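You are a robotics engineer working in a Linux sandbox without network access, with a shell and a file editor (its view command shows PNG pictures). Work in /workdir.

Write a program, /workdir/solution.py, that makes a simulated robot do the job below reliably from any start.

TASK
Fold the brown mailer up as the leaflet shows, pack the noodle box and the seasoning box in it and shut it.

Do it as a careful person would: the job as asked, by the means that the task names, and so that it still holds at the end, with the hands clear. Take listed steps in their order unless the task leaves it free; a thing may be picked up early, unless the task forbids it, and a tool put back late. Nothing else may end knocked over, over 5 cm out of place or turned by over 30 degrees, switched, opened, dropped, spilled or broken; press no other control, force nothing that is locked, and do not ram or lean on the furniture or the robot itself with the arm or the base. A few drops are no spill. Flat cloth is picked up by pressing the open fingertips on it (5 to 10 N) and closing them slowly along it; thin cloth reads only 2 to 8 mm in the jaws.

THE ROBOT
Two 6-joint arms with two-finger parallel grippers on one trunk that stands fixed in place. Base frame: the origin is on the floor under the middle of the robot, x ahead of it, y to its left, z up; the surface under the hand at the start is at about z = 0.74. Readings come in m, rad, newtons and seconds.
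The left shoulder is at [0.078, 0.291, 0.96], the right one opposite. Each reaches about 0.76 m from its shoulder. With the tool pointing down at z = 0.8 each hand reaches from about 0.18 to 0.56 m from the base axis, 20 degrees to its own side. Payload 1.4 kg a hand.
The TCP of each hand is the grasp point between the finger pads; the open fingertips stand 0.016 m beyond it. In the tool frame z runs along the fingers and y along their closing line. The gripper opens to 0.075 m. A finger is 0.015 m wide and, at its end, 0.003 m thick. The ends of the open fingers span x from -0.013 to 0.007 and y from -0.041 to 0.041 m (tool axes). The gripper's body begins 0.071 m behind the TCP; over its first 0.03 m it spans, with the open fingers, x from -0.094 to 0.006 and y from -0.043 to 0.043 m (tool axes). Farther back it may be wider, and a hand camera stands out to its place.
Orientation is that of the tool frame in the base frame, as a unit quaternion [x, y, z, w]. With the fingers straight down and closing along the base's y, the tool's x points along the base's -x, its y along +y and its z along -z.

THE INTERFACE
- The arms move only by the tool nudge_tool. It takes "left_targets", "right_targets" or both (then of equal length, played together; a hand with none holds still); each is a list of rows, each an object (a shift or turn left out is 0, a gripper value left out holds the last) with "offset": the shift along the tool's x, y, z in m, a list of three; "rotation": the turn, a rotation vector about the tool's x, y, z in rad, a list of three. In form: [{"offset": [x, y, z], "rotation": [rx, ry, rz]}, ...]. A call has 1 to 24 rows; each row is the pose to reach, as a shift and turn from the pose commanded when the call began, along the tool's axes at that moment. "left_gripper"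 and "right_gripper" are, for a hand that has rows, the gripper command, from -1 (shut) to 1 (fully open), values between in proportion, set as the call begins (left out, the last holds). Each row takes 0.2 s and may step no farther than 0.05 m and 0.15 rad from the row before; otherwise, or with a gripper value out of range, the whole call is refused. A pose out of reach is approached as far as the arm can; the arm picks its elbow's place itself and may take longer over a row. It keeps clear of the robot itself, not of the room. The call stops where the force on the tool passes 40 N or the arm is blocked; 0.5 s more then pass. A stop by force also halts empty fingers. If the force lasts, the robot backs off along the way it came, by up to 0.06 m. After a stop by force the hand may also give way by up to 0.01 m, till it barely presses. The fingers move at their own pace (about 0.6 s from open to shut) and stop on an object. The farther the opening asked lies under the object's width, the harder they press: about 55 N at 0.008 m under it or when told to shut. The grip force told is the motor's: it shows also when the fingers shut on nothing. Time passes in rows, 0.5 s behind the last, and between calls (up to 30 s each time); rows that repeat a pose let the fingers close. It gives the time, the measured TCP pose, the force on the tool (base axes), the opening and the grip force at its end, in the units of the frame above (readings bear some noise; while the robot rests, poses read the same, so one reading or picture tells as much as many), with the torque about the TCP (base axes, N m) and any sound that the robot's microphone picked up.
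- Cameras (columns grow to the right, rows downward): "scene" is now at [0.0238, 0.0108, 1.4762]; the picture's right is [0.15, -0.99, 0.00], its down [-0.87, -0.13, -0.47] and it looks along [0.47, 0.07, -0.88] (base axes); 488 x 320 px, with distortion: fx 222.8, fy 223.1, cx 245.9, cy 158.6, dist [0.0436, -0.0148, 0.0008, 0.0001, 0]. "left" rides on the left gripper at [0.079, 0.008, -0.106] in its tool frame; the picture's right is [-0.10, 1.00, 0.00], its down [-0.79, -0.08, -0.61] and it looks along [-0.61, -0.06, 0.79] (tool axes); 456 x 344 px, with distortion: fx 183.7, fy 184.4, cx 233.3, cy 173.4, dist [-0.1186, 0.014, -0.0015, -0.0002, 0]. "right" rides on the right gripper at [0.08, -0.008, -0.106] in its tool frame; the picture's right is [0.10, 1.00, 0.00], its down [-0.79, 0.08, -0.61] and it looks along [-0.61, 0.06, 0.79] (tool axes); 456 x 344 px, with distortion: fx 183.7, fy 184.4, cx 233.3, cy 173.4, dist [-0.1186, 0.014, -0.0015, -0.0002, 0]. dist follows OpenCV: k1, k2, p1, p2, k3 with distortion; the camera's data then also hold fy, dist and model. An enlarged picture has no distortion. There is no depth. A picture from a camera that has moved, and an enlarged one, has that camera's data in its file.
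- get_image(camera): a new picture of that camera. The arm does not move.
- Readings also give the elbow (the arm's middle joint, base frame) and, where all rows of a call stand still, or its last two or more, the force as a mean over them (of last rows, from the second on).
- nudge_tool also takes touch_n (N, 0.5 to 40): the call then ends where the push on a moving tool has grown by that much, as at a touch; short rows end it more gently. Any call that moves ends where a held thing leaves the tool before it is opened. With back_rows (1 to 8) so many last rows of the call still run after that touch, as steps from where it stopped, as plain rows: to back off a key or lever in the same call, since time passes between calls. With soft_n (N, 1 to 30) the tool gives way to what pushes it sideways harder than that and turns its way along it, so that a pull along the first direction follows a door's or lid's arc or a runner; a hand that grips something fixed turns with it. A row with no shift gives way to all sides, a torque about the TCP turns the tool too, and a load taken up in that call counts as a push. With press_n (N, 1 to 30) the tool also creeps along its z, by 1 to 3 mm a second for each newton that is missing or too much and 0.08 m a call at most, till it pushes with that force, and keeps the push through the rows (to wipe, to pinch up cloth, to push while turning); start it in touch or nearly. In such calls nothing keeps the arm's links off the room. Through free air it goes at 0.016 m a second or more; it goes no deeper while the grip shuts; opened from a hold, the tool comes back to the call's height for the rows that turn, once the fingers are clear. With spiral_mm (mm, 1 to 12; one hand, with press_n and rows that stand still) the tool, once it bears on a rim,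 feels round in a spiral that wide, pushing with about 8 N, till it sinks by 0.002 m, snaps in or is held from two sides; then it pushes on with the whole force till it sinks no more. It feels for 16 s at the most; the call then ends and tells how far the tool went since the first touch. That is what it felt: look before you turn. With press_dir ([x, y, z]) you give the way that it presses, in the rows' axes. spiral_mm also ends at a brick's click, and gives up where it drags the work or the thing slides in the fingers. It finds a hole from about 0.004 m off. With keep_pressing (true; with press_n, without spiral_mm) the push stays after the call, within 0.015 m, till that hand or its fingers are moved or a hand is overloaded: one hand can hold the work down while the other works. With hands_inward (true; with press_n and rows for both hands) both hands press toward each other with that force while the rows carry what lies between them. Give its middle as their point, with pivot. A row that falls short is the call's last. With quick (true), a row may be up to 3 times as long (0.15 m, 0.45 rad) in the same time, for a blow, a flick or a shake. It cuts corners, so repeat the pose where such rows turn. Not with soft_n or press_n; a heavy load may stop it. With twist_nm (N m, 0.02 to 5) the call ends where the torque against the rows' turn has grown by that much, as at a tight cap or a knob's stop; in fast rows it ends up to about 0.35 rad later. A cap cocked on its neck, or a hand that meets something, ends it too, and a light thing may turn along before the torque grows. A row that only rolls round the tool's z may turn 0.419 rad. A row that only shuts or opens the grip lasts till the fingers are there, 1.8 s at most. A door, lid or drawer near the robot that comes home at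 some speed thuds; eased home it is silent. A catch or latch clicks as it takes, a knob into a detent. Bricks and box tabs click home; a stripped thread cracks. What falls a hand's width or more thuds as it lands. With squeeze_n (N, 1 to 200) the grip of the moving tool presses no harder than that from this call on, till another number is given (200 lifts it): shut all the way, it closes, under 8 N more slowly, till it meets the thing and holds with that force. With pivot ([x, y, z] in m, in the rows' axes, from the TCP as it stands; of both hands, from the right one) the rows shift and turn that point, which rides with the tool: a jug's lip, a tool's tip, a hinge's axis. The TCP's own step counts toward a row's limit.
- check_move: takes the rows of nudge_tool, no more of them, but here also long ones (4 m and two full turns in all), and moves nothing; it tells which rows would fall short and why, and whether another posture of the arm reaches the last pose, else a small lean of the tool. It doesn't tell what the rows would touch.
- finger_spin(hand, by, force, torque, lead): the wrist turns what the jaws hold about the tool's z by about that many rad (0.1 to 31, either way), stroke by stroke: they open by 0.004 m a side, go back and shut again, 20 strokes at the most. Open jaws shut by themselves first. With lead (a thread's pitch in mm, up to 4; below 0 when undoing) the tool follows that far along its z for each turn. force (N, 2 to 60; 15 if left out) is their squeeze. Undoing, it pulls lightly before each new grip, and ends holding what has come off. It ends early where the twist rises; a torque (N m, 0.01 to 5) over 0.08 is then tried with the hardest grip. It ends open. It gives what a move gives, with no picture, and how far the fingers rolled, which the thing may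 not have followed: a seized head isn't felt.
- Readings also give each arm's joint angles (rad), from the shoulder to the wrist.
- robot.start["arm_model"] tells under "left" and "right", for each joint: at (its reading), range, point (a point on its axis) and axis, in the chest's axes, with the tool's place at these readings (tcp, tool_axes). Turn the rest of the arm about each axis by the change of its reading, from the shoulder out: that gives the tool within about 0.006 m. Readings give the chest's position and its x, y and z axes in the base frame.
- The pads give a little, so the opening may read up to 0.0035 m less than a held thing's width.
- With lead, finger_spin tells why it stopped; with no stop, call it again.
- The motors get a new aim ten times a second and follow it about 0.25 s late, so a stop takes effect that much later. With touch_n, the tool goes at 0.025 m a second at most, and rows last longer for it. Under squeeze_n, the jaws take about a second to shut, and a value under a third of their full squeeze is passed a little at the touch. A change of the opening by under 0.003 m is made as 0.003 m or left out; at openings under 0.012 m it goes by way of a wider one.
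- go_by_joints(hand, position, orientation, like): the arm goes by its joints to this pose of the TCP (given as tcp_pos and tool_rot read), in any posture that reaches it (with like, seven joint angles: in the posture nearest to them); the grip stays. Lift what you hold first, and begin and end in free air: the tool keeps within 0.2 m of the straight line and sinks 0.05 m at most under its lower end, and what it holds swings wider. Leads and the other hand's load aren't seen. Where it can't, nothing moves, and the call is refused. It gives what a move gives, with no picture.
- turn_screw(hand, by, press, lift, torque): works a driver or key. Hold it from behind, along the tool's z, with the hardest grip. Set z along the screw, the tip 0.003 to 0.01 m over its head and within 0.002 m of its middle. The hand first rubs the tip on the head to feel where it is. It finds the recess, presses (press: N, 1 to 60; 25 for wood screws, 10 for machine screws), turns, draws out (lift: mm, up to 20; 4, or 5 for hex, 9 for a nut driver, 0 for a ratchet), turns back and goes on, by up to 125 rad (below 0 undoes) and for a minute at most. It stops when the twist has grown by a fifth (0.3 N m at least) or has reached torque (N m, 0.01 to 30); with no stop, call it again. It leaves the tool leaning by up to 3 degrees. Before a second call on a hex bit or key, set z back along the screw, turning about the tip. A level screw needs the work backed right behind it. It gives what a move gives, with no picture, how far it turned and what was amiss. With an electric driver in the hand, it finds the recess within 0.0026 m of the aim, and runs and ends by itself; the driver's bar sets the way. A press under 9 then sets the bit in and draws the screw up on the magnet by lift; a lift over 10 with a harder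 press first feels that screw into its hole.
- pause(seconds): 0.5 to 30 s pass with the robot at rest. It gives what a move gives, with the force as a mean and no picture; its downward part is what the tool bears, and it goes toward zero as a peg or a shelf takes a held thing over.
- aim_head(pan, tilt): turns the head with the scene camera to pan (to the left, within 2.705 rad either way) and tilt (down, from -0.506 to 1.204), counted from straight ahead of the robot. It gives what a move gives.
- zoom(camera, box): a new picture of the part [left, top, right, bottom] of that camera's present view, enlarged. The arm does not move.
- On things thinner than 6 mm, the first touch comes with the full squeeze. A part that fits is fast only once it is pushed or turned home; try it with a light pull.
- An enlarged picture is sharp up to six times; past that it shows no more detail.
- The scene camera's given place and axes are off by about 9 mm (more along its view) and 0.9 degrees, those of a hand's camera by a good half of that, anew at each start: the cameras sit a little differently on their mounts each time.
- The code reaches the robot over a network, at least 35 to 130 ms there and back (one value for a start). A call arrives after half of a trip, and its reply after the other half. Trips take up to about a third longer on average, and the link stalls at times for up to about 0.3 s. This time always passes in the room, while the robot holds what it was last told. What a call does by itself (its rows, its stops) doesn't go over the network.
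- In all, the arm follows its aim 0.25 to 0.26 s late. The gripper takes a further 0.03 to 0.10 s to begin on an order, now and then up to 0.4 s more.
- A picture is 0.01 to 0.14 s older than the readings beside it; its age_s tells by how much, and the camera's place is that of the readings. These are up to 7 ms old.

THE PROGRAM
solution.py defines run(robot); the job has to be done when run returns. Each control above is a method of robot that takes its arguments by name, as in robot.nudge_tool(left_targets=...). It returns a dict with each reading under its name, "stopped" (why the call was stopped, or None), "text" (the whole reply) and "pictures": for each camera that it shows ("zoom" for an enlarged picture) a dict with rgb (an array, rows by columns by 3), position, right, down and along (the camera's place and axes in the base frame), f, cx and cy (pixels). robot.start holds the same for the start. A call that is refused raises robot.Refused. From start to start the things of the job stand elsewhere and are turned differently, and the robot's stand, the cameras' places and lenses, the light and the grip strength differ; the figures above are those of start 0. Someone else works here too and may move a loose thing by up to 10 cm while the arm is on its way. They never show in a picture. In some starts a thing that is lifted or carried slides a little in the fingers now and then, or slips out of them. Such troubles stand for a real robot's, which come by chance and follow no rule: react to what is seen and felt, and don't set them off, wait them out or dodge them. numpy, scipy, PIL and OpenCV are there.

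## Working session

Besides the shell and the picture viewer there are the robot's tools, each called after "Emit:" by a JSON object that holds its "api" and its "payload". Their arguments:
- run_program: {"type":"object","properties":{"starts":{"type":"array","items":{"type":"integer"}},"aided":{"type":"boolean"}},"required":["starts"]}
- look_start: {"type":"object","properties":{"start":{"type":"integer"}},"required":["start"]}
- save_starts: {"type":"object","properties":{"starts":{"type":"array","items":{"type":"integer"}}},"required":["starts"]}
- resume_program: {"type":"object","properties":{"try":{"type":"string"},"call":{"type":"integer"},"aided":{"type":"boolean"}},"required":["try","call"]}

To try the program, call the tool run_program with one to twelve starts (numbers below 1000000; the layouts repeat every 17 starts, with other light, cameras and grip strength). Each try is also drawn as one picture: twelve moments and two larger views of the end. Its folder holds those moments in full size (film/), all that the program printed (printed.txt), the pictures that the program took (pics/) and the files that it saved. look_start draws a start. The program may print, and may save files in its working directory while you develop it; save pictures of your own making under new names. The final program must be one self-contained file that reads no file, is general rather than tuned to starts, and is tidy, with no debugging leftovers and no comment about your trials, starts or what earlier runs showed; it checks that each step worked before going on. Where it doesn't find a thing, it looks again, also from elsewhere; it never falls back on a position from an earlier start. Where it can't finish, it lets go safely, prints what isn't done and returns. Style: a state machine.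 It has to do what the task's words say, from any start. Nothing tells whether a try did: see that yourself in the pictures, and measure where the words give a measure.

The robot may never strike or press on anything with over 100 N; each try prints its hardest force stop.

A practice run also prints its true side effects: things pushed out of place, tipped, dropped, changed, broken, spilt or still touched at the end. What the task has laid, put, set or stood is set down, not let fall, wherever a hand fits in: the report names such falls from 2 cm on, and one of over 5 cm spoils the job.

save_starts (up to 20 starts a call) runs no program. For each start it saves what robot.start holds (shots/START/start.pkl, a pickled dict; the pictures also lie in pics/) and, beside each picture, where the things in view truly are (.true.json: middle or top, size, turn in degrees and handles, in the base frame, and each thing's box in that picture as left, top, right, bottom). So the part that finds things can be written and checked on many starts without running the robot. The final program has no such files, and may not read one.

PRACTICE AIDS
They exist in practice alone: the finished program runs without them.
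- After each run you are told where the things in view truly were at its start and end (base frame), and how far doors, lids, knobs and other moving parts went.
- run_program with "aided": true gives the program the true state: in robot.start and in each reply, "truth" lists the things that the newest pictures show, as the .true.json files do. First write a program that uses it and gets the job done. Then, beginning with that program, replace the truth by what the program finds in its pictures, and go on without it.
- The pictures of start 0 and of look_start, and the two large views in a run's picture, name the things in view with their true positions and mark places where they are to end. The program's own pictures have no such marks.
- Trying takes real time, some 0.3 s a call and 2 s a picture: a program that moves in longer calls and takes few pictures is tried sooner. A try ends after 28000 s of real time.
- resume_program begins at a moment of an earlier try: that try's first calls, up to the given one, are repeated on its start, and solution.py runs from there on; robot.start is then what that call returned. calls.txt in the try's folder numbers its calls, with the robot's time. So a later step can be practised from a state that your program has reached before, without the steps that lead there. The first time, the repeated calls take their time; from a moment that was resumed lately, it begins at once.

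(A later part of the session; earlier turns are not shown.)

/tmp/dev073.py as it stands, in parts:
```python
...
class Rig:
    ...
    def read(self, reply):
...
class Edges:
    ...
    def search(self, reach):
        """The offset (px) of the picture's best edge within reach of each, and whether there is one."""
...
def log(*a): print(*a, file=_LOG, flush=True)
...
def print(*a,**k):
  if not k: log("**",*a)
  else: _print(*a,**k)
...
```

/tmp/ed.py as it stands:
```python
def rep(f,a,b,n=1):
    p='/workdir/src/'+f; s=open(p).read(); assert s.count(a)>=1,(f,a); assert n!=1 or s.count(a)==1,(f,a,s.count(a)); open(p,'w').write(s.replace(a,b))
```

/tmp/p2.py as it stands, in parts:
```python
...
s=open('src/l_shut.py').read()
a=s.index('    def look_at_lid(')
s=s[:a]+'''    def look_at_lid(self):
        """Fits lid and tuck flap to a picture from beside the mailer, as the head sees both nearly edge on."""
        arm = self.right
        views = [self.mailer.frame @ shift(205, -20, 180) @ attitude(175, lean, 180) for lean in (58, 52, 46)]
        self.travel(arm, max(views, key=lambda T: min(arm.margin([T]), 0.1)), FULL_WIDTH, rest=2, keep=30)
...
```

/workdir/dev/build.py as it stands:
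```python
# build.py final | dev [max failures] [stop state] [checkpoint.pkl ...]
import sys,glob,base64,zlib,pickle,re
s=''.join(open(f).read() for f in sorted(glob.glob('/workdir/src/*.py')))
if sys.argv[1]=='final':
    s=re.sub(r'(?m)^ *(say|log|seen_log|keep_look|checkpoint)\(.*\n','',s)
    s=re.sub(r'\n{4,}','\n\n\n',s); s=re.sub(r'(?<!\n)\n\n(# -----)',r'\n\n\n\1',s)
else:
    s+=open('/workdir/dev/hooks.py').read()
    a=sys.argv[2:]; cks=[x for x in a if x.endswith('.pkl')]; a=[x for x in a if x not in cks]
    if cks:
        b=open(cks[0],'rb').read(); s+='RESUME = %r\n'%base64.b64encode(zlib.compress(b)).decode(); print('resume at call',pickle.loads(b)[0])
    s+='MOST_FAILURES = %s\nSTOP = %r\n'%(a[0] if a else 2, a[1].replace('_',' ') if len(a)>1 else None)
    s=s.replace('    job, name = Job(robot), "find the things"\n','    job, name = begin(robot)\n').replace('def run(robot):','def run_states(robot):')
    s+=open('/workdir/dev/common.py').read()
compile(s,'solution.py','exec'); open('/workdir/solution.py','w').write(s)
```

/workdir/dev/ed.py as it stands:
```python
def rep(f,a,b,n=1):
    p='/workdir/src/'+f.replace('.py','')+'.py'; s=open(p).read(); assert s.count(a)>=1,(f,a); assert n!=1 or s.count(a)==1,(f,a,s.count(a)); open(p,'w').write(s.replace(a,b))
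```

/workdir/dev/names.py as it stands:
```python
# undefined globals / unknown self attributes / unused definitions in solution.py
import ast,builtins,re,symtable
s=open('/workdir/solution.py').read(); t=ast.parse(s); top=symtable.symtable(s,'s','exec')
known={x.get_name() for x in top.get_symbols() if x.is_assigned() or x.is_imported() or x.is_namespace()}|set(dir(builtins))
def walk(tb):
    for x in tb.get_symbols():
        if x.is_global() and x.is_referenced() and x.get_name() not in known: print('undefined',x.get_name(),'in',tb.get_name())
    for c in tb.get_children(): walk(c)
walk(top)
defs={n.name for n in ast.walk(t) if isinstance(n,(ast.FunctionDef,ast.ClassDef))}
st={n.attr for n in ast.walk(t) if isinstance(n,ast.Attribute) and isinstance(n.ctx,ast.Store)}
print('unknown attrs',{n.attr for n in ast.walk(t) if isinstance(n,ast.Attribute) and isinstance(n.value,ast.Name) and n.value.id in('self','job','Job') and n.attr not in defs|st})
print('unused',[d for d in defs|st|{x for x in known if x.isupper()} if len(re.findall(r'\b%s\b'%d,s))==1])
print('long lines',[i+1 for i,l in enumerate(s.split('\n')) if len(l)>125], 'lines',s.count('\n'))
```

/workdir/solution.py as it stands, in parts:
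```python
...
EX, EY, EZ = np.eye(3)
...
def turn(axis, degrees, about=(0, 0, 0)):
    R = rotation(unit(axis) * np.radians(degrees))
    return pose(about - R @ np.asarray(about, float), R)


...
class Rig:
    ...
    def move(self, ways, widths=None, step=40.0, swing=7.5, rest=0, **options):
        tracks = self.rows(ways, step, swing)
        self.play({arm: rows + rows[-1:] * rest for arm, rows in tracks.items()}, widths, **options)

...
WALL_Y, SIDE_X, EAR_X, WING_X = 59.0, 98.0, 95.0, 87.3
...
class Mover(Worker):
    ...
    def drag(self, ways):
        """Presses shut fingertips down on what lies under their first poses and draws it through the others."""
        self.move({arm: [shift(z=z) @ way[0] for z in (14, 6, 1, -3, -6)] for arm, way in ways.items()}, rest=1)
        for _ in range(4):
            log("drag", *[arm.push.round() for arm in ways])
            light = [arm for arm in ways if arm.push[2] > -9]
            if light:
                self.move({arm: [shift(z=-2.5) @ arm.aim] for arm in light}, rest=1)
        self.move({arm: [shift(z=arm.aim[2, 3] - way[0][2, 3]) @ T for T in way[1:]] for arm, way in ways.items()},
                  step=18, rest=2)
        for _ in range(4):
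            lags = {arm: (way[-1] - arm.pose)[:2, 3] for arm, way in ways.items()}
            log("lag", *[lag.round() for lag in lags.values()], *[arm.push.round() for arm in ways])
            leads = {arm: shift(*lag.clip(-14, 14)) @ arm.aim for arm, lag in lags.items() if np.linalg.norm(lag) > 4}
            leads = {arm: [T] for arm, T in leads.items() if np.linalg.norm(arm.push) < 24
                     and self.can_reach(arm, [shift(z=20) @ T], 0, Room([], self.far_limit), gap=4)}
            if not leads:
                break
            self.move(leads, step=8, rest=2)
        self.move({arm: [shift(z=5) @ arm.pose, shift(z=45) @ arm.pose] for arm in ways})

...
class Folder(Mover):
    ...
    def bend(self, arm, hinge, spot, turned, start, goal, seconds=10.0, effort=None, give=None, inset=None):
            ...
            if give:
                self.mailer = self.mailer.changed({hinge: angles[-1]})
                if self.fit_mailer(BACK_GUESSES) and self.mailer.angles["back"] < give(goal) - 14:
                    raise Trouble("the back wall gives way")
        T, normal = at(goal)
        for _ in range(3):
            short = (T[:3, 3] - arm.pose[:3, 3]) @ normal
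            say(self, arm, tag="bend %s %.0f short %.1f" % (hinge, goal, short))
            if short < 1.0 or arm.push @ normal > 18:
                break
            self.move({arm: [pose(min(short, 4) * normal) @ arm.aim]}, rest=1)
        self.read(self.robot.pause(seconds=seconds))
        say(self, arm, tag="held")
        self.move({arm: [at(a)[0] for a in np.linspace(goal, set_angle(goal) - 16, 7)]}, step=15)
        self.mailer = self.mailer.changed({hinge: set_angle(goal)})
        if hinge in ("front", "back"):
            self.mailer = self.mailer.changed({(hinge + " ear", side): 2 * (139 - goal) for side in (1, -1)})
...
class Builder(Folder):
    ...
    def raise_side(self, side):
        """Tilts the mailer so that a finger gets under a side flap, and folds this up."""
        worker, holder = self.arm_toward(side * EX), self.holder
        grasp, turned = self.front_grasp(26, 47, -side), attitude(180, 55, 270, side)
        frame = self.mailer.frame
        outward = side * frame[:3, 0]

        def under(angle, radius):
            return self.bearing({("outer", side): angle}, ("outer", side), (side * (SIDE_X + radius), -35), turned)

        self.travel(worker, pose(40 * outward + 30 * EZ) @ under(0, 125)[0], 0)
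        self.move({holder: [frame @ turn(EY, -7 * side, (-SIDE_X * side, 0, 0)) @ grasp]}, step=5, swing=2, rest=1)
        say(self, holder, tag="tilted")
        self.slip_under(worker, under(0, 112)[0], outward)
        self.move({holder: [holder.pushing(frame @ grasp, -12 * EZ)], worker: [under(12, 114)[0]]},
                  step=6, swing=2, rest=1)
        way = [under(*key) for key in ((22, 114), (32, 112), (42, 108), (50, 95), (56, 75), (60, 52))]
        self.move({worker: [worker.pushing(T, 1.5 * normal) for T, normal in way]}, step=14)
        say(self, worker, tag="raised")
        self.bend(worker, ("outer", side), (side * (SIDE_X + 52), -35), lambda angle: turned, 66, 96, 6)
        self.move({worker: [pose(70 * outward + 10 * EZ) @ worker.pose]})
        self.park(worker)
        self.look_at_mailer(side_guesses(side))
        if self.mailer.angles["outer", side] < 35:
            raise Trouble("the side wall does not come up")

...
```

```bash
cd /workdir; for f in runs/06[2-9]_start*/log.txt runs/07*_start*/log.txt; do grep -B2 -A1 -E "passed its limit|!F #" $f | sed -E 's/M\[[^]]*\] y[-0-9.]* //; s/[NS]\[[^]]*\] y[-0-9]* t[0-9]* //g; s/ (B|F|T|Lid|[LR][fb]e|[LR]w|[LR][ti])=[-0-9]+//g; s/  +/ /g; s/\[ /[/g' | cut -c1-130 > /tmp/o.txt; if [ -s /tmp/o.txt ]; then echo "-- $f"; grep -E -A1 "passed|!F" /tmp/o.txt | grep -v "^--" | head -8; fi; done 2>/dev/null | head -90
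```

```text
-- runs/062_start103/log.txt
 !F #675 right [-0.2, -10.1, 31.0]
#675 1377s tuck (42, 117) w37 slid 0.3 lead [-18. 0. -9.] r [-38.2 -0.5 144.2] P[-7. 1. -19.] w38 t0
 !! #676 stopped in row 3 (right hand): the force on the tool passed its limit at 46 N (the readings are from after the stop); the
** Trouble in 'shut the lid': a move was cut short: stopped in row 3 (right hand): the force on the tool passed its limit at 46 N 
 look#682 0.58 n86 off[9. -0.] 0.1/9/69/93 Ro=90/51/54/76
-- runs/062_start121/log.txt
 !! #298 stopped in row 2 (left hand): the force on the tool passed its limit at 40 N (the readings are from after the stop); the 
#299 559s bend front 155 short 0.7 r [-26.7 -17.3 25.4] P[0. 7. -12.] w0 t0
 !F #722 right [-0.2, -10.1, 31.6]
#722 1425s tuck (42, 117) w37 slid 0.1 lead [-25. -4. -15.] r [-40.4 0.7 143.7] P[-6. -2. -19.] w39 t0 Ro=57
 !! #723 stopped in row 4 (right hand): the force on the tool passed its limit at 43 N (the readings are from after the stop); the
** Trouble in 'shut the lid': a move was cut short: stopped in row 4 (right hand): the force on the tool passed its limit at 43 N 
 look#729 0.85 n93 off[-14. 5.] 0.2/9/69/96 Ro=90/55/42/76
-- runs/062_start124/log.txt
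 !F #628 right [1.3, -6.9, 29.5]
#628 1292s lid 80 r [-58.9 -25. 97.7] P[-8. -1. -30.] w56 t12
 !F #629 right [1.4, -8.0, 33.6]
#629 1294s lid 89 r [-62.4 -9.1 99.8] P[-12. 2. -40.] w56 t16
 !! #630 stopped in row 2 (right hand): the force on the tool passed its limit at 40 N (the readings are from after the stop); the
** Trouble in 'shut the lid': a move was cut short: stopped in row 2 (right hand): the force on the tool passed its limit at 40 N 
 look#636 0.48 n41 off[76. 9.] -2.4/6/97/98 Ro=90/51/55/69/89/81
-- runs/062_start131/log.txt
 !! #125 stopped in row 2 (left hand): the force on the tool passed its limit at 40 N (the readings are from after the stop); the 
** Trouble in 'slide the blank': a move was cut short: stopped in row 2 (left hand): the force on the tool passed its limit at 40 
 !! #127 stopped in row 1 (left hand): the force on the tool passed its limit at 40 N (the readings are from after the stop); the 
 !! #128 stopped in row 1 (left hand): the force on the tool passed its limit at 40 N (the readings are from after the stop); the 
** While letting go: a move was cut short: stopped in row 1 (left hand): the force on the tool passed its limit at 40 N (the readi
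 look#129 0.92 n134 off[-5. 1.] -0.6 
 !! #146 stopped in row 3 (left hand): the force on the tool passed its limit at 40 N (the readings are from after the stop); the 
** Trouble in 'slide the blank': a move was cut short: stopped in row 3 (left hand): the force on the tool passed its limit at 40 
-- runs/063_start139/log.txt
 !! #340 stopped in row 2 (left hand): the force on the tool passed its limit at 40 N (the readings are from after the stop); the 
#341 677s bend front 155 short 0.3 r [-27.7 -18.4 24.5] P[1. 8. -11.] w0 t0
-- runs/063_start142/log.txt
 !! #243 stopped in row 2 (left hand): the force on the tool passed its limit at 40 N (the readings are from after the stop); the 
#244 455s bend front 155 short 2.5 r [-26.3 -18.3 27. ] P[0. 7. -12.] w0 t0
```

```bash
cd /workdir; grep -B7 -A5 "passed its limit" runs/063_start139/log.txt runs/063_start142/log.txt runs/062_start121/log.txt -h | sed -E 's/[NS]\[[^]]*\] y[-0-9]* t[0-9]* //g; s/  +/ /g; s/\[ /[/g' | cut -c1-170 | head -44
```

```text
 look#323 0.93 n259 off[-7. -2.] -0.1 Rbe=-22/-17
 look#326 0.95 n136 off[-7. -2.] -0.1 Rbe=-22/-17
#327 659s hold l [-23.6 28. 3.3] P[-1. -1. -12.] w0 M[398, -9, 741] y-5.0 t0 F=31 Lbe=-17 Rbe=-17
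 look#328 0.94 n150 off[-7. -2.] -0.1 Rbe=-22/-17
#330 664s beside 19.8 r [-27.3 -135.7 17.4] P[1. -0. 2.] w0 M[398, -9, 741] y-5.0 t0 F=31 Lbe=-17 Rbe=-17
#331 665s under r [-26.4 -103.7 20.6] P[2. 1. -1.] w0 M[398, -9, 741] y-5.0 t0 F=32 Lbe=-17 Rbe=-17
#339 676s bend front 155 short 2.3 r [-27.4 -23. 24.6] P[1. 16. -12.] w0 M[398, -9, 741] y-5.0 t0 F=146 Lbe=-17 Lfe=-26 Rbe=-17 Rfe=-26
 !! #340 stopped in row 2 (left hand): the force on the tool passed its limit at 40 N (the readings are from after the stop); the commanded pose is now the measured one
#341 677s bend front 155 short 0.3 r [-27.7 -18.4 24.5] P[1. 8. -11.] w0 M[398, -5, 741] y-5.0 t0 B=86 F=146 Lbe=-17 Lfe=-25 Rbe=-17 Rfe=-25
#342 703s held r [-27.2 -17.4 23.7] P[1. 6. -10.] w0 M[398, -4, 741] y-5.0 t0 B=86 F=147 Lbe=-17 Lfe=-29 Rbe=-17 Rfe=-29
#346 709s let go l [-42.1 18. 49.3] P[-2. 0. 7.] w0 M[398, -4, 741] y-5.0 t0 B=86 Lbe=-17 Lfe=-14 Rfe=-14 T=23
anchor left [-0.2 -0.6 -0.3 -0.1 -1.2 -1.1]
 left [0.1 -0.4 0. -0.1 -0.5 -0.5] stops so far: 1, the hardest at 40 N
--
== checkpoint fold_front_wall call 226 t 426 M[400, -8, 741] y-2.0 t0 
 look#227 0.87 n247 off[1. 7.] 0.7 Rbe=-22/-16
 look#230 0.91 n135 off[2. 7.] 0.7 F=16/19 Rbe=-22/-16
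#231 437s hold l [-29. 27.6 3.2] P[1. 0. -16.] w0 M[400, -8, 741] y-2.0 t0 F=19 Lbe=-16 Rbe=-16
 look#232 0.91 n149 off[2. 8.] 0.6 F=15/19 Rbe=-22/-16
#234 442s beside 12.0 r [-25.3 -140.3 11.3] P[1. 6. -2.] w0 M[400, -8, 741] y-2.0 t0 F=19 Lbe=-16 Rbe=-16
#235 444s under r [-25.1 -108.5 7.7] P[2. 5. -2.] w0 M[400, -8, 741] y-2.0 t0 F=20 Lbe=-16 Rbe=-16
 !! #243 stopped in row 2 (left hand): the force on the tool passed its limit at 40 N (the readings are from after the stop); the commanded pose is now the measured one
#244 455s bend front 155 short 2.5 r [-26.3 -18.3 27. ] P[0. 7. -12.] w0 M[401, -2, 741] y-2.0 t0 B=86 F=144 Lbe=-16 Lfe=-22 Rbe=-16 Rfe=-22
#245 456s bend front 155 short 0.8 r [-26. -17.1 25.7] P[1. 8. -11.] w0 M[401, -2, 741] y-2.0 t0 B=86 F=146 Lbe=-16 Lfe=-27 Rbe=-16 Rfe=-27
#246 482s held r [-26.2 -16.7 25.4] P[1. 7. -11.] w0 M[401, -1, 741] y-2.0 t0 B=86 F=147 Lbe=-16 Lfe=-28 Rbe=-16 Rfe=-28
#250 488s let go l [-45.2 18.3 50.7] P[-2. 1. 6.] w0 M[401, -1, 741] y-2.0 t0 B=86 Lbe=-16 Lfe=-13 Rfe=-13 T=24
anchor left [-0. -1.2 0.2 -0.3 -0.9 -0.7]
--
 look#283 0.91 n108 off[-13. 2.] 0.5 Rbe=-22/-13
#284 540s hold l [-28.5 27.2 2.6] P[1. 0. -16.] w0 M[411, -1, 741] y-5.0 t0 B=87 F=25 Lbe=-13 Rbe=-13
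 look#285 0.86 n132 off[-13. 2.] 0.5 Rbe=-22/-13
#287 545s beside 15.2 r [-24.5 -137.7 14. ] P[1. 3. -1.] w0 M[411, -1, 741] y-5.0 t0 B=87 F=25 Lbe=-13 Rbe=-13
#288 546s under r [-26.7 -104.4 15. ] P[1. -1. -0.] w0 M[411, -1, 741] y-5.0 t0 B=87 F=28 Lbe=-13 Rbe=-13
#296 557s bend front 155 short 1.8 r [-27.3 -20.7 25.1] P[0. 10. -12.] w0 M[411, -1, 741] y-5.0 t0 B=87 F=147 Lbe=-13 Lfe=-28 Rbe=-13 Rfe=-28
#297 558s bend front 155 short 1.0 r [-27.2 -20. 24.5] P[-0. 10. -13.] w0 M[411, 0, 741] y-5.0 t0 B=87 F=148 Lbe=-13 Lfe=-30 Rbe=-13 Rfe=-30
 !! #298 stopped in row 2 (left hand): the force on the tool passed its limit at 40 N (the readings are from after the stop); the commanded pose is now the measured one
#299 559s bend front 155 short 0.7 r [-26.7 -17.3 25.4] P[0. 7. -12.] w0 M[411, 4, 741] y-5.0 t0 B=86 F=146 Lbe=-13 Lfe=-27 Rbe=-13 Rfe=-27
#300 585s held r [-26.2 -16.1 24.7] P[0. 5. -11.] w0 M[411, 4, 741] y-5.0 t0 B=86 F=147 Lbe=-13 Lfe=-29 Rbe=-13 Rfe=-29
#304 591s let go l [-45.5 17.4 49.4] P[-3. 0. 8.] w0 M[412, 4, 741] y-5.0 t0 B=86 Lbe=-13 Lfe=-13 Rfe=-13 T=24
anchor left [0.1 -0.6 -1. -0.1 -0.4 -0.4]
 left [-0. -0.5 0.2 0.1 -0.3 -0.2] stops so far: 1, the hardest at 40 N
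--
 look#706 0.60 n188 off[-14. 3.] 0.0 Ro=90/51 Rt=90/54 Ri=90/64
#714 1415s down lead [-1. 2. 3.] r [-38.9 38.2 169.5] P[0. 1. -1.] w60 M[389, -2, 741] y-84.0 t0 Lw=93 Lid=6 Ri=64 Rw=99 Ro=51 T=105
```

```bash
cd /workdir; python3 - <<'E'
import re,glob,numpy as np
for key,K in (('front','F'),('back','B')):
  print(key)
  for f in sorted(glob.glob('runs/06[23]_start*/log.txt')):
    o=[];L=open(f).read().split('\n')
    for i,l in enumerate(L):
        if re.search(r'bend %s \d+'%key,l) or (o and 'held ' in l and 'bend %s '%key in L[i-1]):
            P=np.array([float(x) for x in re.search(r'P\[([^]]*)\]',l)[1].split()]); a=re.search(r' %s=(\d+)'%K,l); s=re.search(r'short (\S+)',l)
            o.append('%s|%.0f,%.0f|%s'%(s[1] if s else 'h',abs(P[1]),-P[2],a and a[1]))
    if o: print(f[5:17],' '.join(o))
E
```

```text
front
062_start103 2.6|13,12|146 0.7|13,13|148 h|8,10|153
062_start106 2.3|10,12|144 1.6|11,13|145 0.4|11,13|147 h|5,11|146
062_start111 3.2|13,13|146 1.5|13,14|148 0.2|10,13|149 h|7,11|153
062_start112 2.5|13,13|147 1.8|11,14|148 0.5|11,13|150 h|4,9|155
062_start118 2.3|9,11|147 1.4|11,13|148 0.4|12,14|149 h|5,10|156
062_start121 1.8|10,12|147 1.0|10,13|148 0.7|7,12|146 h|5,11|147
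062_start124 2.9|13,13|146 1.7|14,14|148 h|8,11|152
062_start130 3.2|13,13|147 1.7|13,14|148 h|8,11|154
062_start131 2.6|10,13|144 1.1|11,14|146 0.4|11,14|147 h|7,13|146
062_start133 1.7|11,12|147 1.0|10,12|148 h|6,11|151
062_start134 1.9|11,13|146 0.9|12,14|148 h|9,13|150
063_start136 2.8|13,12|147 1.8|15,14|148 h|9,11|152
063_start137 2.0|11,13|147 0.8|12,13|148 h|6,10|152
063_start138 2.5|11,12|145 1.0|12,12|147 h|8,12|148
063_start139 2.3|16,12|146 0.3|8,11|146 h|6,10|147
063_start141 2.7|14,13|146 h|11,12|147
063_start142 2.5|7,12|144 0.8|8,11|146 h|7,11|147
063_start143 3.0|11,12|147 1.8|13,14|148 -0.0|12,14|151 h|6,10|156
063_start144 3.7|11,12|145 1.4|12,13|148 0.8|12,13|148 h|5,11|154
063_start148 1.9|13,13|145 1.3|13,13|146 0.7|13,13|147 h|6,11|146
063_start149 2.4|11,12|146 1.1|9,11|148 -0.0|8,12|149 h|4,10|154
063_start150 2.6|11,12|147 1.2|10,12|148 0.2|9,12|149 h|2,8|156
063_start151 1.4|9,12|147 0.9|9,12|148 h|7,12|149
back
062_start103 2.2|5,12|145 0.1|6,12|147 h|4,10|149
062_start106 0.9|4,9|146 h|3,8|148
062_start111 3.0|6,13|145 0.2|6,13|147 h|4,11|149
062_start112 1.7|4,10|146 0.6|5,11|147 h|4,10|148
062_start118 1.7|4,9|145 0.1|4,11|147 h|4,10|148
062_start121 2.4|5,11|143 0.5|5,11|145 h|4,10|147
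062_start124 1.6|5,12|145 0.4|5,11|146 h|4,10|148
062_start130 2.6|5,12|144 -0.1|5,12|147 h|5,12|148
062_start131 1.3|4,11|145 0.0|4,11|146 h|3,10|147
062_start133 2.8|4,10|146 0.2|6,13|148 h|5,12|150
062_start134 2.2|5,11|146 0.1|6,13|148 h|5,11|150
063_start136 1.9|6,13|146 0.3|6,13|148 h|5,11|150
063_start137 2.3|5,11|146 0.3|5,12|148 h|3,9|150
063_start138 1.2|6,12|144 0.3|5,11|146 h|4,10|147
063_start139 2.3|7,13|145 0.0|7,14|147 h|6,12|148
063_start141 2.0|5,11|145 -0.2|5,11|147 h|3,10|149
063_start142 2.1|3,9|145 0.5|3,10|147 h|3,9|148
063_start143 2.6|7,14|144 0.2|7,14|147 h|6,13|148
063_start144 2.9|4,11|144 -0.1|5,12|148 h|3,9|150
063_start148 2.0|4,9|144 0.1|4,9|146 h|4,10|148
063_start149 1.4|5,12|145 0.0|5,11|146 h|4,10|147
063_start150 1.5|5,12|145 0.1|5,11|147 h|4,9|148
063_start151 2.8|5,12|144 0.5|5,12|147 h|5,12|148
```

```bash
cd /workdir; grep -h -E "^lag|^drag|passed" runs/063_start1{36,38,39,41,42,43}/log.txt | sed -e 's/\. / /g' -e 's/\.\]/]/g' -e 's/  */ /g' -e 's/\[ /[/g' | awk '/^drag/{if(d=="")n++; d=$0; next} {if(d!=""){printf "\n%s =>", substr(d,6); d=""} printf " | %s", substr($0,5)}' | cut -c1-230 | head -30
```

```text
[-0 -0 -11] [0 -0 -9] => | [-51 -2] [20 -6] [-11 -4 -10] [5 -3 -7] | [-41 1] [5 -1] [-12 -4 -9] [5 -3 -10] | [-34 4] [-1 1] [-13 -3 -8] [4 -3 -9] | [-23 4] [-3 2] [-14 -2 -7] [4 -3 -10]
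[0 1 -10] => | [-35 -9] [-9 -4 -13] | [-22 0] [-9 -4 -13] | [-9 5] [-9 -3 -13] | [-8 6] [-10 -2 -11]
[-0 1 -11] [-0 -0 -10] => | [-63 1] [25 5] [-11 -3 -10] [5 0 -8] | [-52 2] [8 -0] [-12 -2 -11] [4 0 -10] | [-43 3] [-0 -4] [-13 -2 -9] [4 -0 -9] | [-37 4] [-2 -6] [-15 -1 -4] [4 -1 -10]
[-0 0 -13] [-0 -0 -11] => | [-27 -8] [17 -13] [-6 -4 -11] [5 -5 -10] | [-22 -2] [6 -2] [-8 -5 -10] [5 -6 -11] | [-19 2] [-0 3] [-9 -5 -12] [5 -5 -12] | [-17 4] [-1 4] [-12 -5 -8] [4 -5 -13]
[1 1 -10] => | [16 30] [5 9 -11] | [2 7] [4 7 -12] | [-1 0] [4 7 -13]
[-0 1 -12] [-0 -0 -10] => | [-36 -8] [14 6] [-8 -5 -14] [3 1 -8] | [-25 -3] [-2 -2] [-9 -6 -15] [2 1 -8] | [-18 1] [-3 -3] [-10 -6 -16] [2 0 -8] | [-13 5] [-3 -3] [-12 -6 -14] [2 -0 -10]
[-0 1 -13] [0 -0 -12] => | [-11 5] [22 2] [-2 1 -14] [5 -2 -9] | [-7 4] [10 3] [-3 2 -13] [5 -1 -8] | [-7 3] [-4 2] [-4 2 -13] [4 -0 -8] | [-8 4] [-4 1] [-6 3 -12] [3 0 -9]
[-0 1 -13] [0 -0 -13] => | [-8 5] [21 2] [-2 1 -13] [5 -1 -6] | [-6 3] [10 3] [-2 2 -12] [5 -1 -9] | [-6 3] [4 3] [-3 2 -12] [6 -0 -7] | [-6 2] [-0 2] [-4 3 -11] [6 0 -8] | #340 stopped in row 2 (left hand): the force on the tool 
[0 0 -10] => | [-5 -18] [-2 -5 -9] | [1 -4] [-2 -5 -8] | [2 -1] [-2 -5 -9]
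[-0 0 -10] [0 -1 -10] => | [-32 -16] [20 3] [-8 -7 -15] [4 -0 -7] | [-17 -7] [4 -1] [-9 -8 -17] [3 -0 -7] | [-8 -0] [-1 -2] [-9 -9 -14] [3 -1 -7] | [-6 2] [-2 -2] [-10 -9 -13] [3 -1 -8]
[0 0 -10] => | [-34 -7] [-8 -4 -12] | [-21 -1] [-9 -4 -13] | [-6 3] [-8 -3 -13] | [-3 4] [-9 -3 -12]
[0 0 -10] [0 -0 -10] => | [-43 -10] [22 -13] [-10 -6 -10] [6 -6 -10] | [-28 1] [8 -0] [-10 -5 -14] [5 -5 -11] | [-24 3] [3 3] [-12 -6 -11] [6 -5 -10] | [-18 5] [0 5] [-13 -5 -13] [6 -4 -11]
[0 0 -9] [0 -0 -12] => | [-14 -4] [11 -6] [-3 -2 -11] [3 -3 -10] | [-11 -4] [9 -5] [-6 -4 -11] [5 -5 -10] | [-1 -1] [2 1] [-6 -4 -10] [6 -5 -10] | #243 stopped in row 2 (left hand): the force on the tool passed its limit at 40 N (
[0 0 -11] => | [-6 -21] [-3 -5 -12] | [0 -7] [-3 -6 -11] | [3 -1] [-3 -6 -9]
[0 -0 -10] [0 -0 -10] => | [-59 -4] [22 4] [-12 -4 -9] [5 -0 -8] | [-47 -1] [8 0] [-12 -4 -9] [4 -0 -6] | [-37 2] [-1 -3] [-13 -4 -11] [4 -1 -6] | [-30 4] [-3 -4] [-14 -4 -9] [4 -1 -7]
[-0 0 -11] [0 -0 -12] => | [-29 -9] [30 6] [-6 -4 -12] [6 -0 -10] | [-21 -5] [13 3] [-7 -6 -11] [5 1 -10] | [-10 0] [-2 -1] [-8 -6 -11] [5 1 -9] | [-8 1] [-4 -2] [-10 -6 -10] [4 1 -10]
```

```bash
cd /workdir; grep -h -E "^\*\* (Trouble|While|Not)" runs/0{59,62,63}_start*/log.txt | sed -E 's/row [0-9]+//; s/at [0-9]+ N.*//' | cut -c1-150 | sort | uniq -c | sort -rn | head -40; cat runs/066_start*/printed.txt | cut -c1-140 | sort | uniq -c | sort -rn
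```

```text
     19 ** While letting go: the mailer does not look as it should
      9 ** Trouble in 'shut the lid': the lid does not stay shut
      9 ** Trouble in 'calibrate the cameras': the mailer does not look as it should
      9 ** Not done: shut the lid
      6 ** While letting go: the mailer is not to be seen
      6 ** Trouble in 'shut the lid': the right arm finds no free way
      4 ** Trouble in 'slide the blank': an arm falls short of its way
      4 ** Trouble in 'shut the lid': a move was cut short: stopped in  (right hand): the force on the tool passed its limit 
      4 ** Trouble in 'fold the right side': the side wall's tabs have not gone home
      3 ** Trouble in 'slide the blank': no hand can slide the blank
      3 ** Trouble in 'shut the lid': the mailer does not look as it should
      3 ** Trouble in 'shut the lid': no hand can turn the mailer
      3 ** Trouble in 'make room': there is no room to set the seasoning box aside
      3 ** Trouble in 'fold the right side': the inner wall does not stay down
      3 ** Trouble in 'fold the right side': a move was cut short: stopped in  (right hand): the force on the tool passed its limit 
      3 ** Trouble in 'fold the right side': a move was cut short: out of reach
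      3 ** Trouble in 'fold the right ears': the mailer is not to be seen
      3 ** Not done: calibrate the cameras, make room, slide the blank, calibrate the arms, lift the edges, fold the back wall, fold the front wall, fold the 
      2 ** Trouble in 'slide the blank': a move was cut short: stopped in  (left hand): the force on the tool passed its limit 
      2 ** Trouble in 'shut the lid': the lid does not look as it should
      2 ** Trouble in 'make room': the noodle box is no longer where it was
      2 ** Trouble in 'fold the right ears': a move was cut short: out of reach
      2 ** Trouble in 'fold the left ears': the left arm finds no free way
      2 ** Trouble in 'fold the left ears': no hand can turn the mailer
      2 ** Trouble in 'fold the front wall': a move was cut short: stopped in  (left hand): the force on the tool passed its limit 
      2 ** Not done: fold the right side, fold the left side, pack the noodle box, pack the seasoning box, fold the right wing, fold the left wing, shut the l
      1 ** While letting go: a move was cut short: stopped in  (left hand): the force on the tool passed its limit 
      1 ** Trouble in 'pack the seasoning box': the mailer is no longer where it was
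      1 ** Trouble in 'pack the noodle box': a move was cut short: stopped in  (left hand): the held thing left the tool; the commanded pose is now the measur
      1 ** Trouble in 'make room': the seasoning box is not in the fingers
      1 ** Trouble in 'lift the edges': the front edge does not come up
      1 ** Trouble in 'fold the right wing': a move was cut short: out of reach
      1 ** Trouble in 'fold the right ears': the ears do not stay square
      1 ** Trouble in 'fold the left ears': a pose lies out of the left arm's reach
      1 ** Not done: slide the blank, calibrate the arms, lift the edges, fold the back wall, fold the front wall, fold the right ears, fold the left ears, fo
      1 ** Not done: make room, slide the blank, calibrate the arms, lift the edges, fold the back wall, fold the front wall, fold the right ears, fold the le
      1 ** Not done: fold the right ears, fold the left ears, fold the right side, fold the left side, pack the noodle box, pack the seasoning box, fold the r
      1 ** Not done: fold the left ears, fold the right side, fold the left side, pack the noodle box, pack the seasoning box, fold the right wing, fold the l
     10 The mailer is folded, packed and shut.
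      4 Trouble in 'make room': the seasoning box is no longer where it was
      4 Trouble in 'fold the left ears': the ears do not stay square
      2 Trouble in 'make room': the noodle box is no longer where it was
      1 Not done: make room, slide the blank, calibrate the arms, lift the edges, fold the back wall, fold the front wall, fold the right ears, fold
      1 Not done: fold the left ears, fold the right side, fold the left side, pack the noodle box, pack the seasoning box, fold the right wing, fol
```

```bash
cd /workdir; grep -h "^packed" runs/0{62,63}_start*/log.txt | sed -E 's/ (Lid|T|[LR]w|[LR][oti]|B|F)=[-0-9]+//g; s/  +/ /g; s/\[ /[/g; s/\] [-0-9.]+ M/] M/' | cut -c1-150 | awk 'NR%2==0' | head -24
```

```text
packed [1.5 9.8 25. ] M[365, 4, 741] y-87.0 t0 N[377, 5, 754] y-87 t0 S[375, 3, 774] y93 t0 
packed [-1.3 9.2 25. ] M[407, -1, 741] y-90.0 t0 N[417, 4, 754] y-90 t0 S[416, 1, 774] y90 t0 
packed [2.2 9.3 25. ] M[389, -4, 741] y-90.0 t0 N[399, -4, 754] y91 t0 S[398, -6, 774] y90 t0 
packed [1.8 9.8 25. ] M[376, 3, 741] y-91.0 t0 N[387, 1, 754] y89 t0 S[385, 1, 774] y89 t0 
packed [1.1 9.2 25. ] M[384, -20, 741] y-89.0 t0 N[395, -19, 754] y-89 t0 S[392, -20, 774] y-89 t0 
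packed [-0.1 14.5 25. ] M[392, -6, 741] y-88.0 t0 N[407, -5, 754] y92 t0 S[406, -5, 774] y-88 t0 
packed None None M[387, 4, 741] y-91.0 t0 N[400, 1, 754] y-91 t0 
packed [1.6 10.1 3. ] M[378, -1, 741] y-91.0 t0 N[388, -2, 754] y-91 t0 
packed [1.1 12.7 3. ] M[406, -2, 741] y-89.0 t0 N[418, -2, 754] y91 t0 
packed [-1.7 10.1 3. ] M[377, 4, 741] y-88.0 t0 N[387, 5, 754] y92 t0 
packed [-2.5 11.6 3. ] M[368, -4, 741] y-88.0 t0 N[380, -1, 754] y91 t0 
packed [-2.2 10.7 3. ] M[382, -9, 741] y-92.0 t0 N[393, -7, 754] y-92 t0 
packed [0.6 9.7 3. ] M[363, 1, 741] y-89.0 t0 N[373, 1, 754] y-89 t0 
packed [-1.1 11.8 3. ] M[390, 5, 741] y-89.0 t0 N[402, 7, 754] y90 t0 
packed [-2.2 10.5 3. ] M[375, -6, 741] y-91.0 t0 N[386, -4, 754] y-91 t0 
packed [0.7 11.5 3. ] M[390, 6, 741] y-91.0 t0 N[401, 5, 754] y-91 t0 
packed [-1.3 10.7 3. ] M[374, -7, 741] y-93.0 t0 N[384, -6, 754] y-93 t0 
packed [-0. 10.5 3. ] M[382, 4, 741] y-91.0 t0 N[393, 4, 754] y-92 t0 
packed [1.1 10.1 3. ] M[382, 1, 741] y-89.0 t0 N[392, 0, 754] y-90 t0 
packed [1.4 10.4 3. ] M[410, -4, 741] y-90.0 t0 N[420, -5, 754] y90 t0 
packed [1. 11.7 3. ] M[378, -2, 741] y-92.0 t0 N[390, -3, 754] y-92 t0 
packed [-1.5 10.9 3. ] M[383, 0, 741] y-89.0 t0 N[394, 1, 754] y91 t0 
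packed None None M[367, -5, 741] y-90.0 t0 
packed [1.6 7.8 25. ] M[366, -5, 741] y-90.0 t0 N[377, -5, 754] y90 t0 S[374, -7, 774] y-90 t0 
```

```bash
cd /workdir; python3 - <<'E'
exec(open('/workdir/dev/ed.py').read())
rep('j_fold', "if short < 1.0 or arm.push @ normal > 18:", "if short < 1.0 or np.linalg.norm(arm.push) > 17:")
rep('i_place', "if np.linalg.norm(arm.push) < 24\n", "if np.linalg.norm(arm.push) < 20\n")
rep('k_steps', """        self.move({holder: [frame @ turn(EY, -7 * side, (-SIDE_X * side, 0, 0)) @ grasp]}, step=5, swing=2, rest=1)
""", """        tilt = turn(EY, -(7 + self.failures) * side, (-SIDE_X * side, 0, 0))
        self.move({holder: [frame @ tilt @ grasp]}, step=5, swing=2, rest=1)
""")
E
python3 dev/build.py dev 4; (timeout 500 python3 dev/dry.py runs/063_start139/ck_lift_edges.pkl 2>&1 | cut -c1-150 | tail -4) ; python3 dev/build.py final && python3 dev/names.py; awk 'length>120' solution.py | wc -l; diff solution.py dev/final_073.py; cp solution.py dev/final_076.py; rm -rf dev/src_076; cp -r src dev/src_076
```

```text
fold the left wing    [287, 2153] 2s margin 0.28 l:fold_wing gap 30 l:fold_wing
shut the lid** The mailer is folded, packed and shut.
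    [323, 2485] 3s margin 0.10 r:<lambda> gap 11 l:block_back

unknown attrs {'PITCH', 'CORNER'}
unused ['run']
long lines [] lines 2244
0
1286c1286
<             leads = {arm: [T] for arm, T in leads.items() if np.linalg.norm(arm.push) < 20
---
>             leads = {arm: [T] for arm, T in leads.items() if np.linalg.norm(arm.push) < 24
1582c1582
<             if short < 1.0 or np.linalg.norm(arm.push) > 17:
---
>             if short < 1.0 or arm.push @ normal > 18:
1808,1809c1808
<         tilt = turn(EY, -(7 + self.failures) * side, (-SIDE_X * side, 0, 0))
<         self.move({holder: [frame @ tilt @ grasp]}, step=5, swing=2, rest=1)
---
>         self.move({holder: [frame @ turn(EY, -7 * side, (-SIDE_X * side, 0, 0)) @ grasp]}, step=5, swing=2, rest=1)
```

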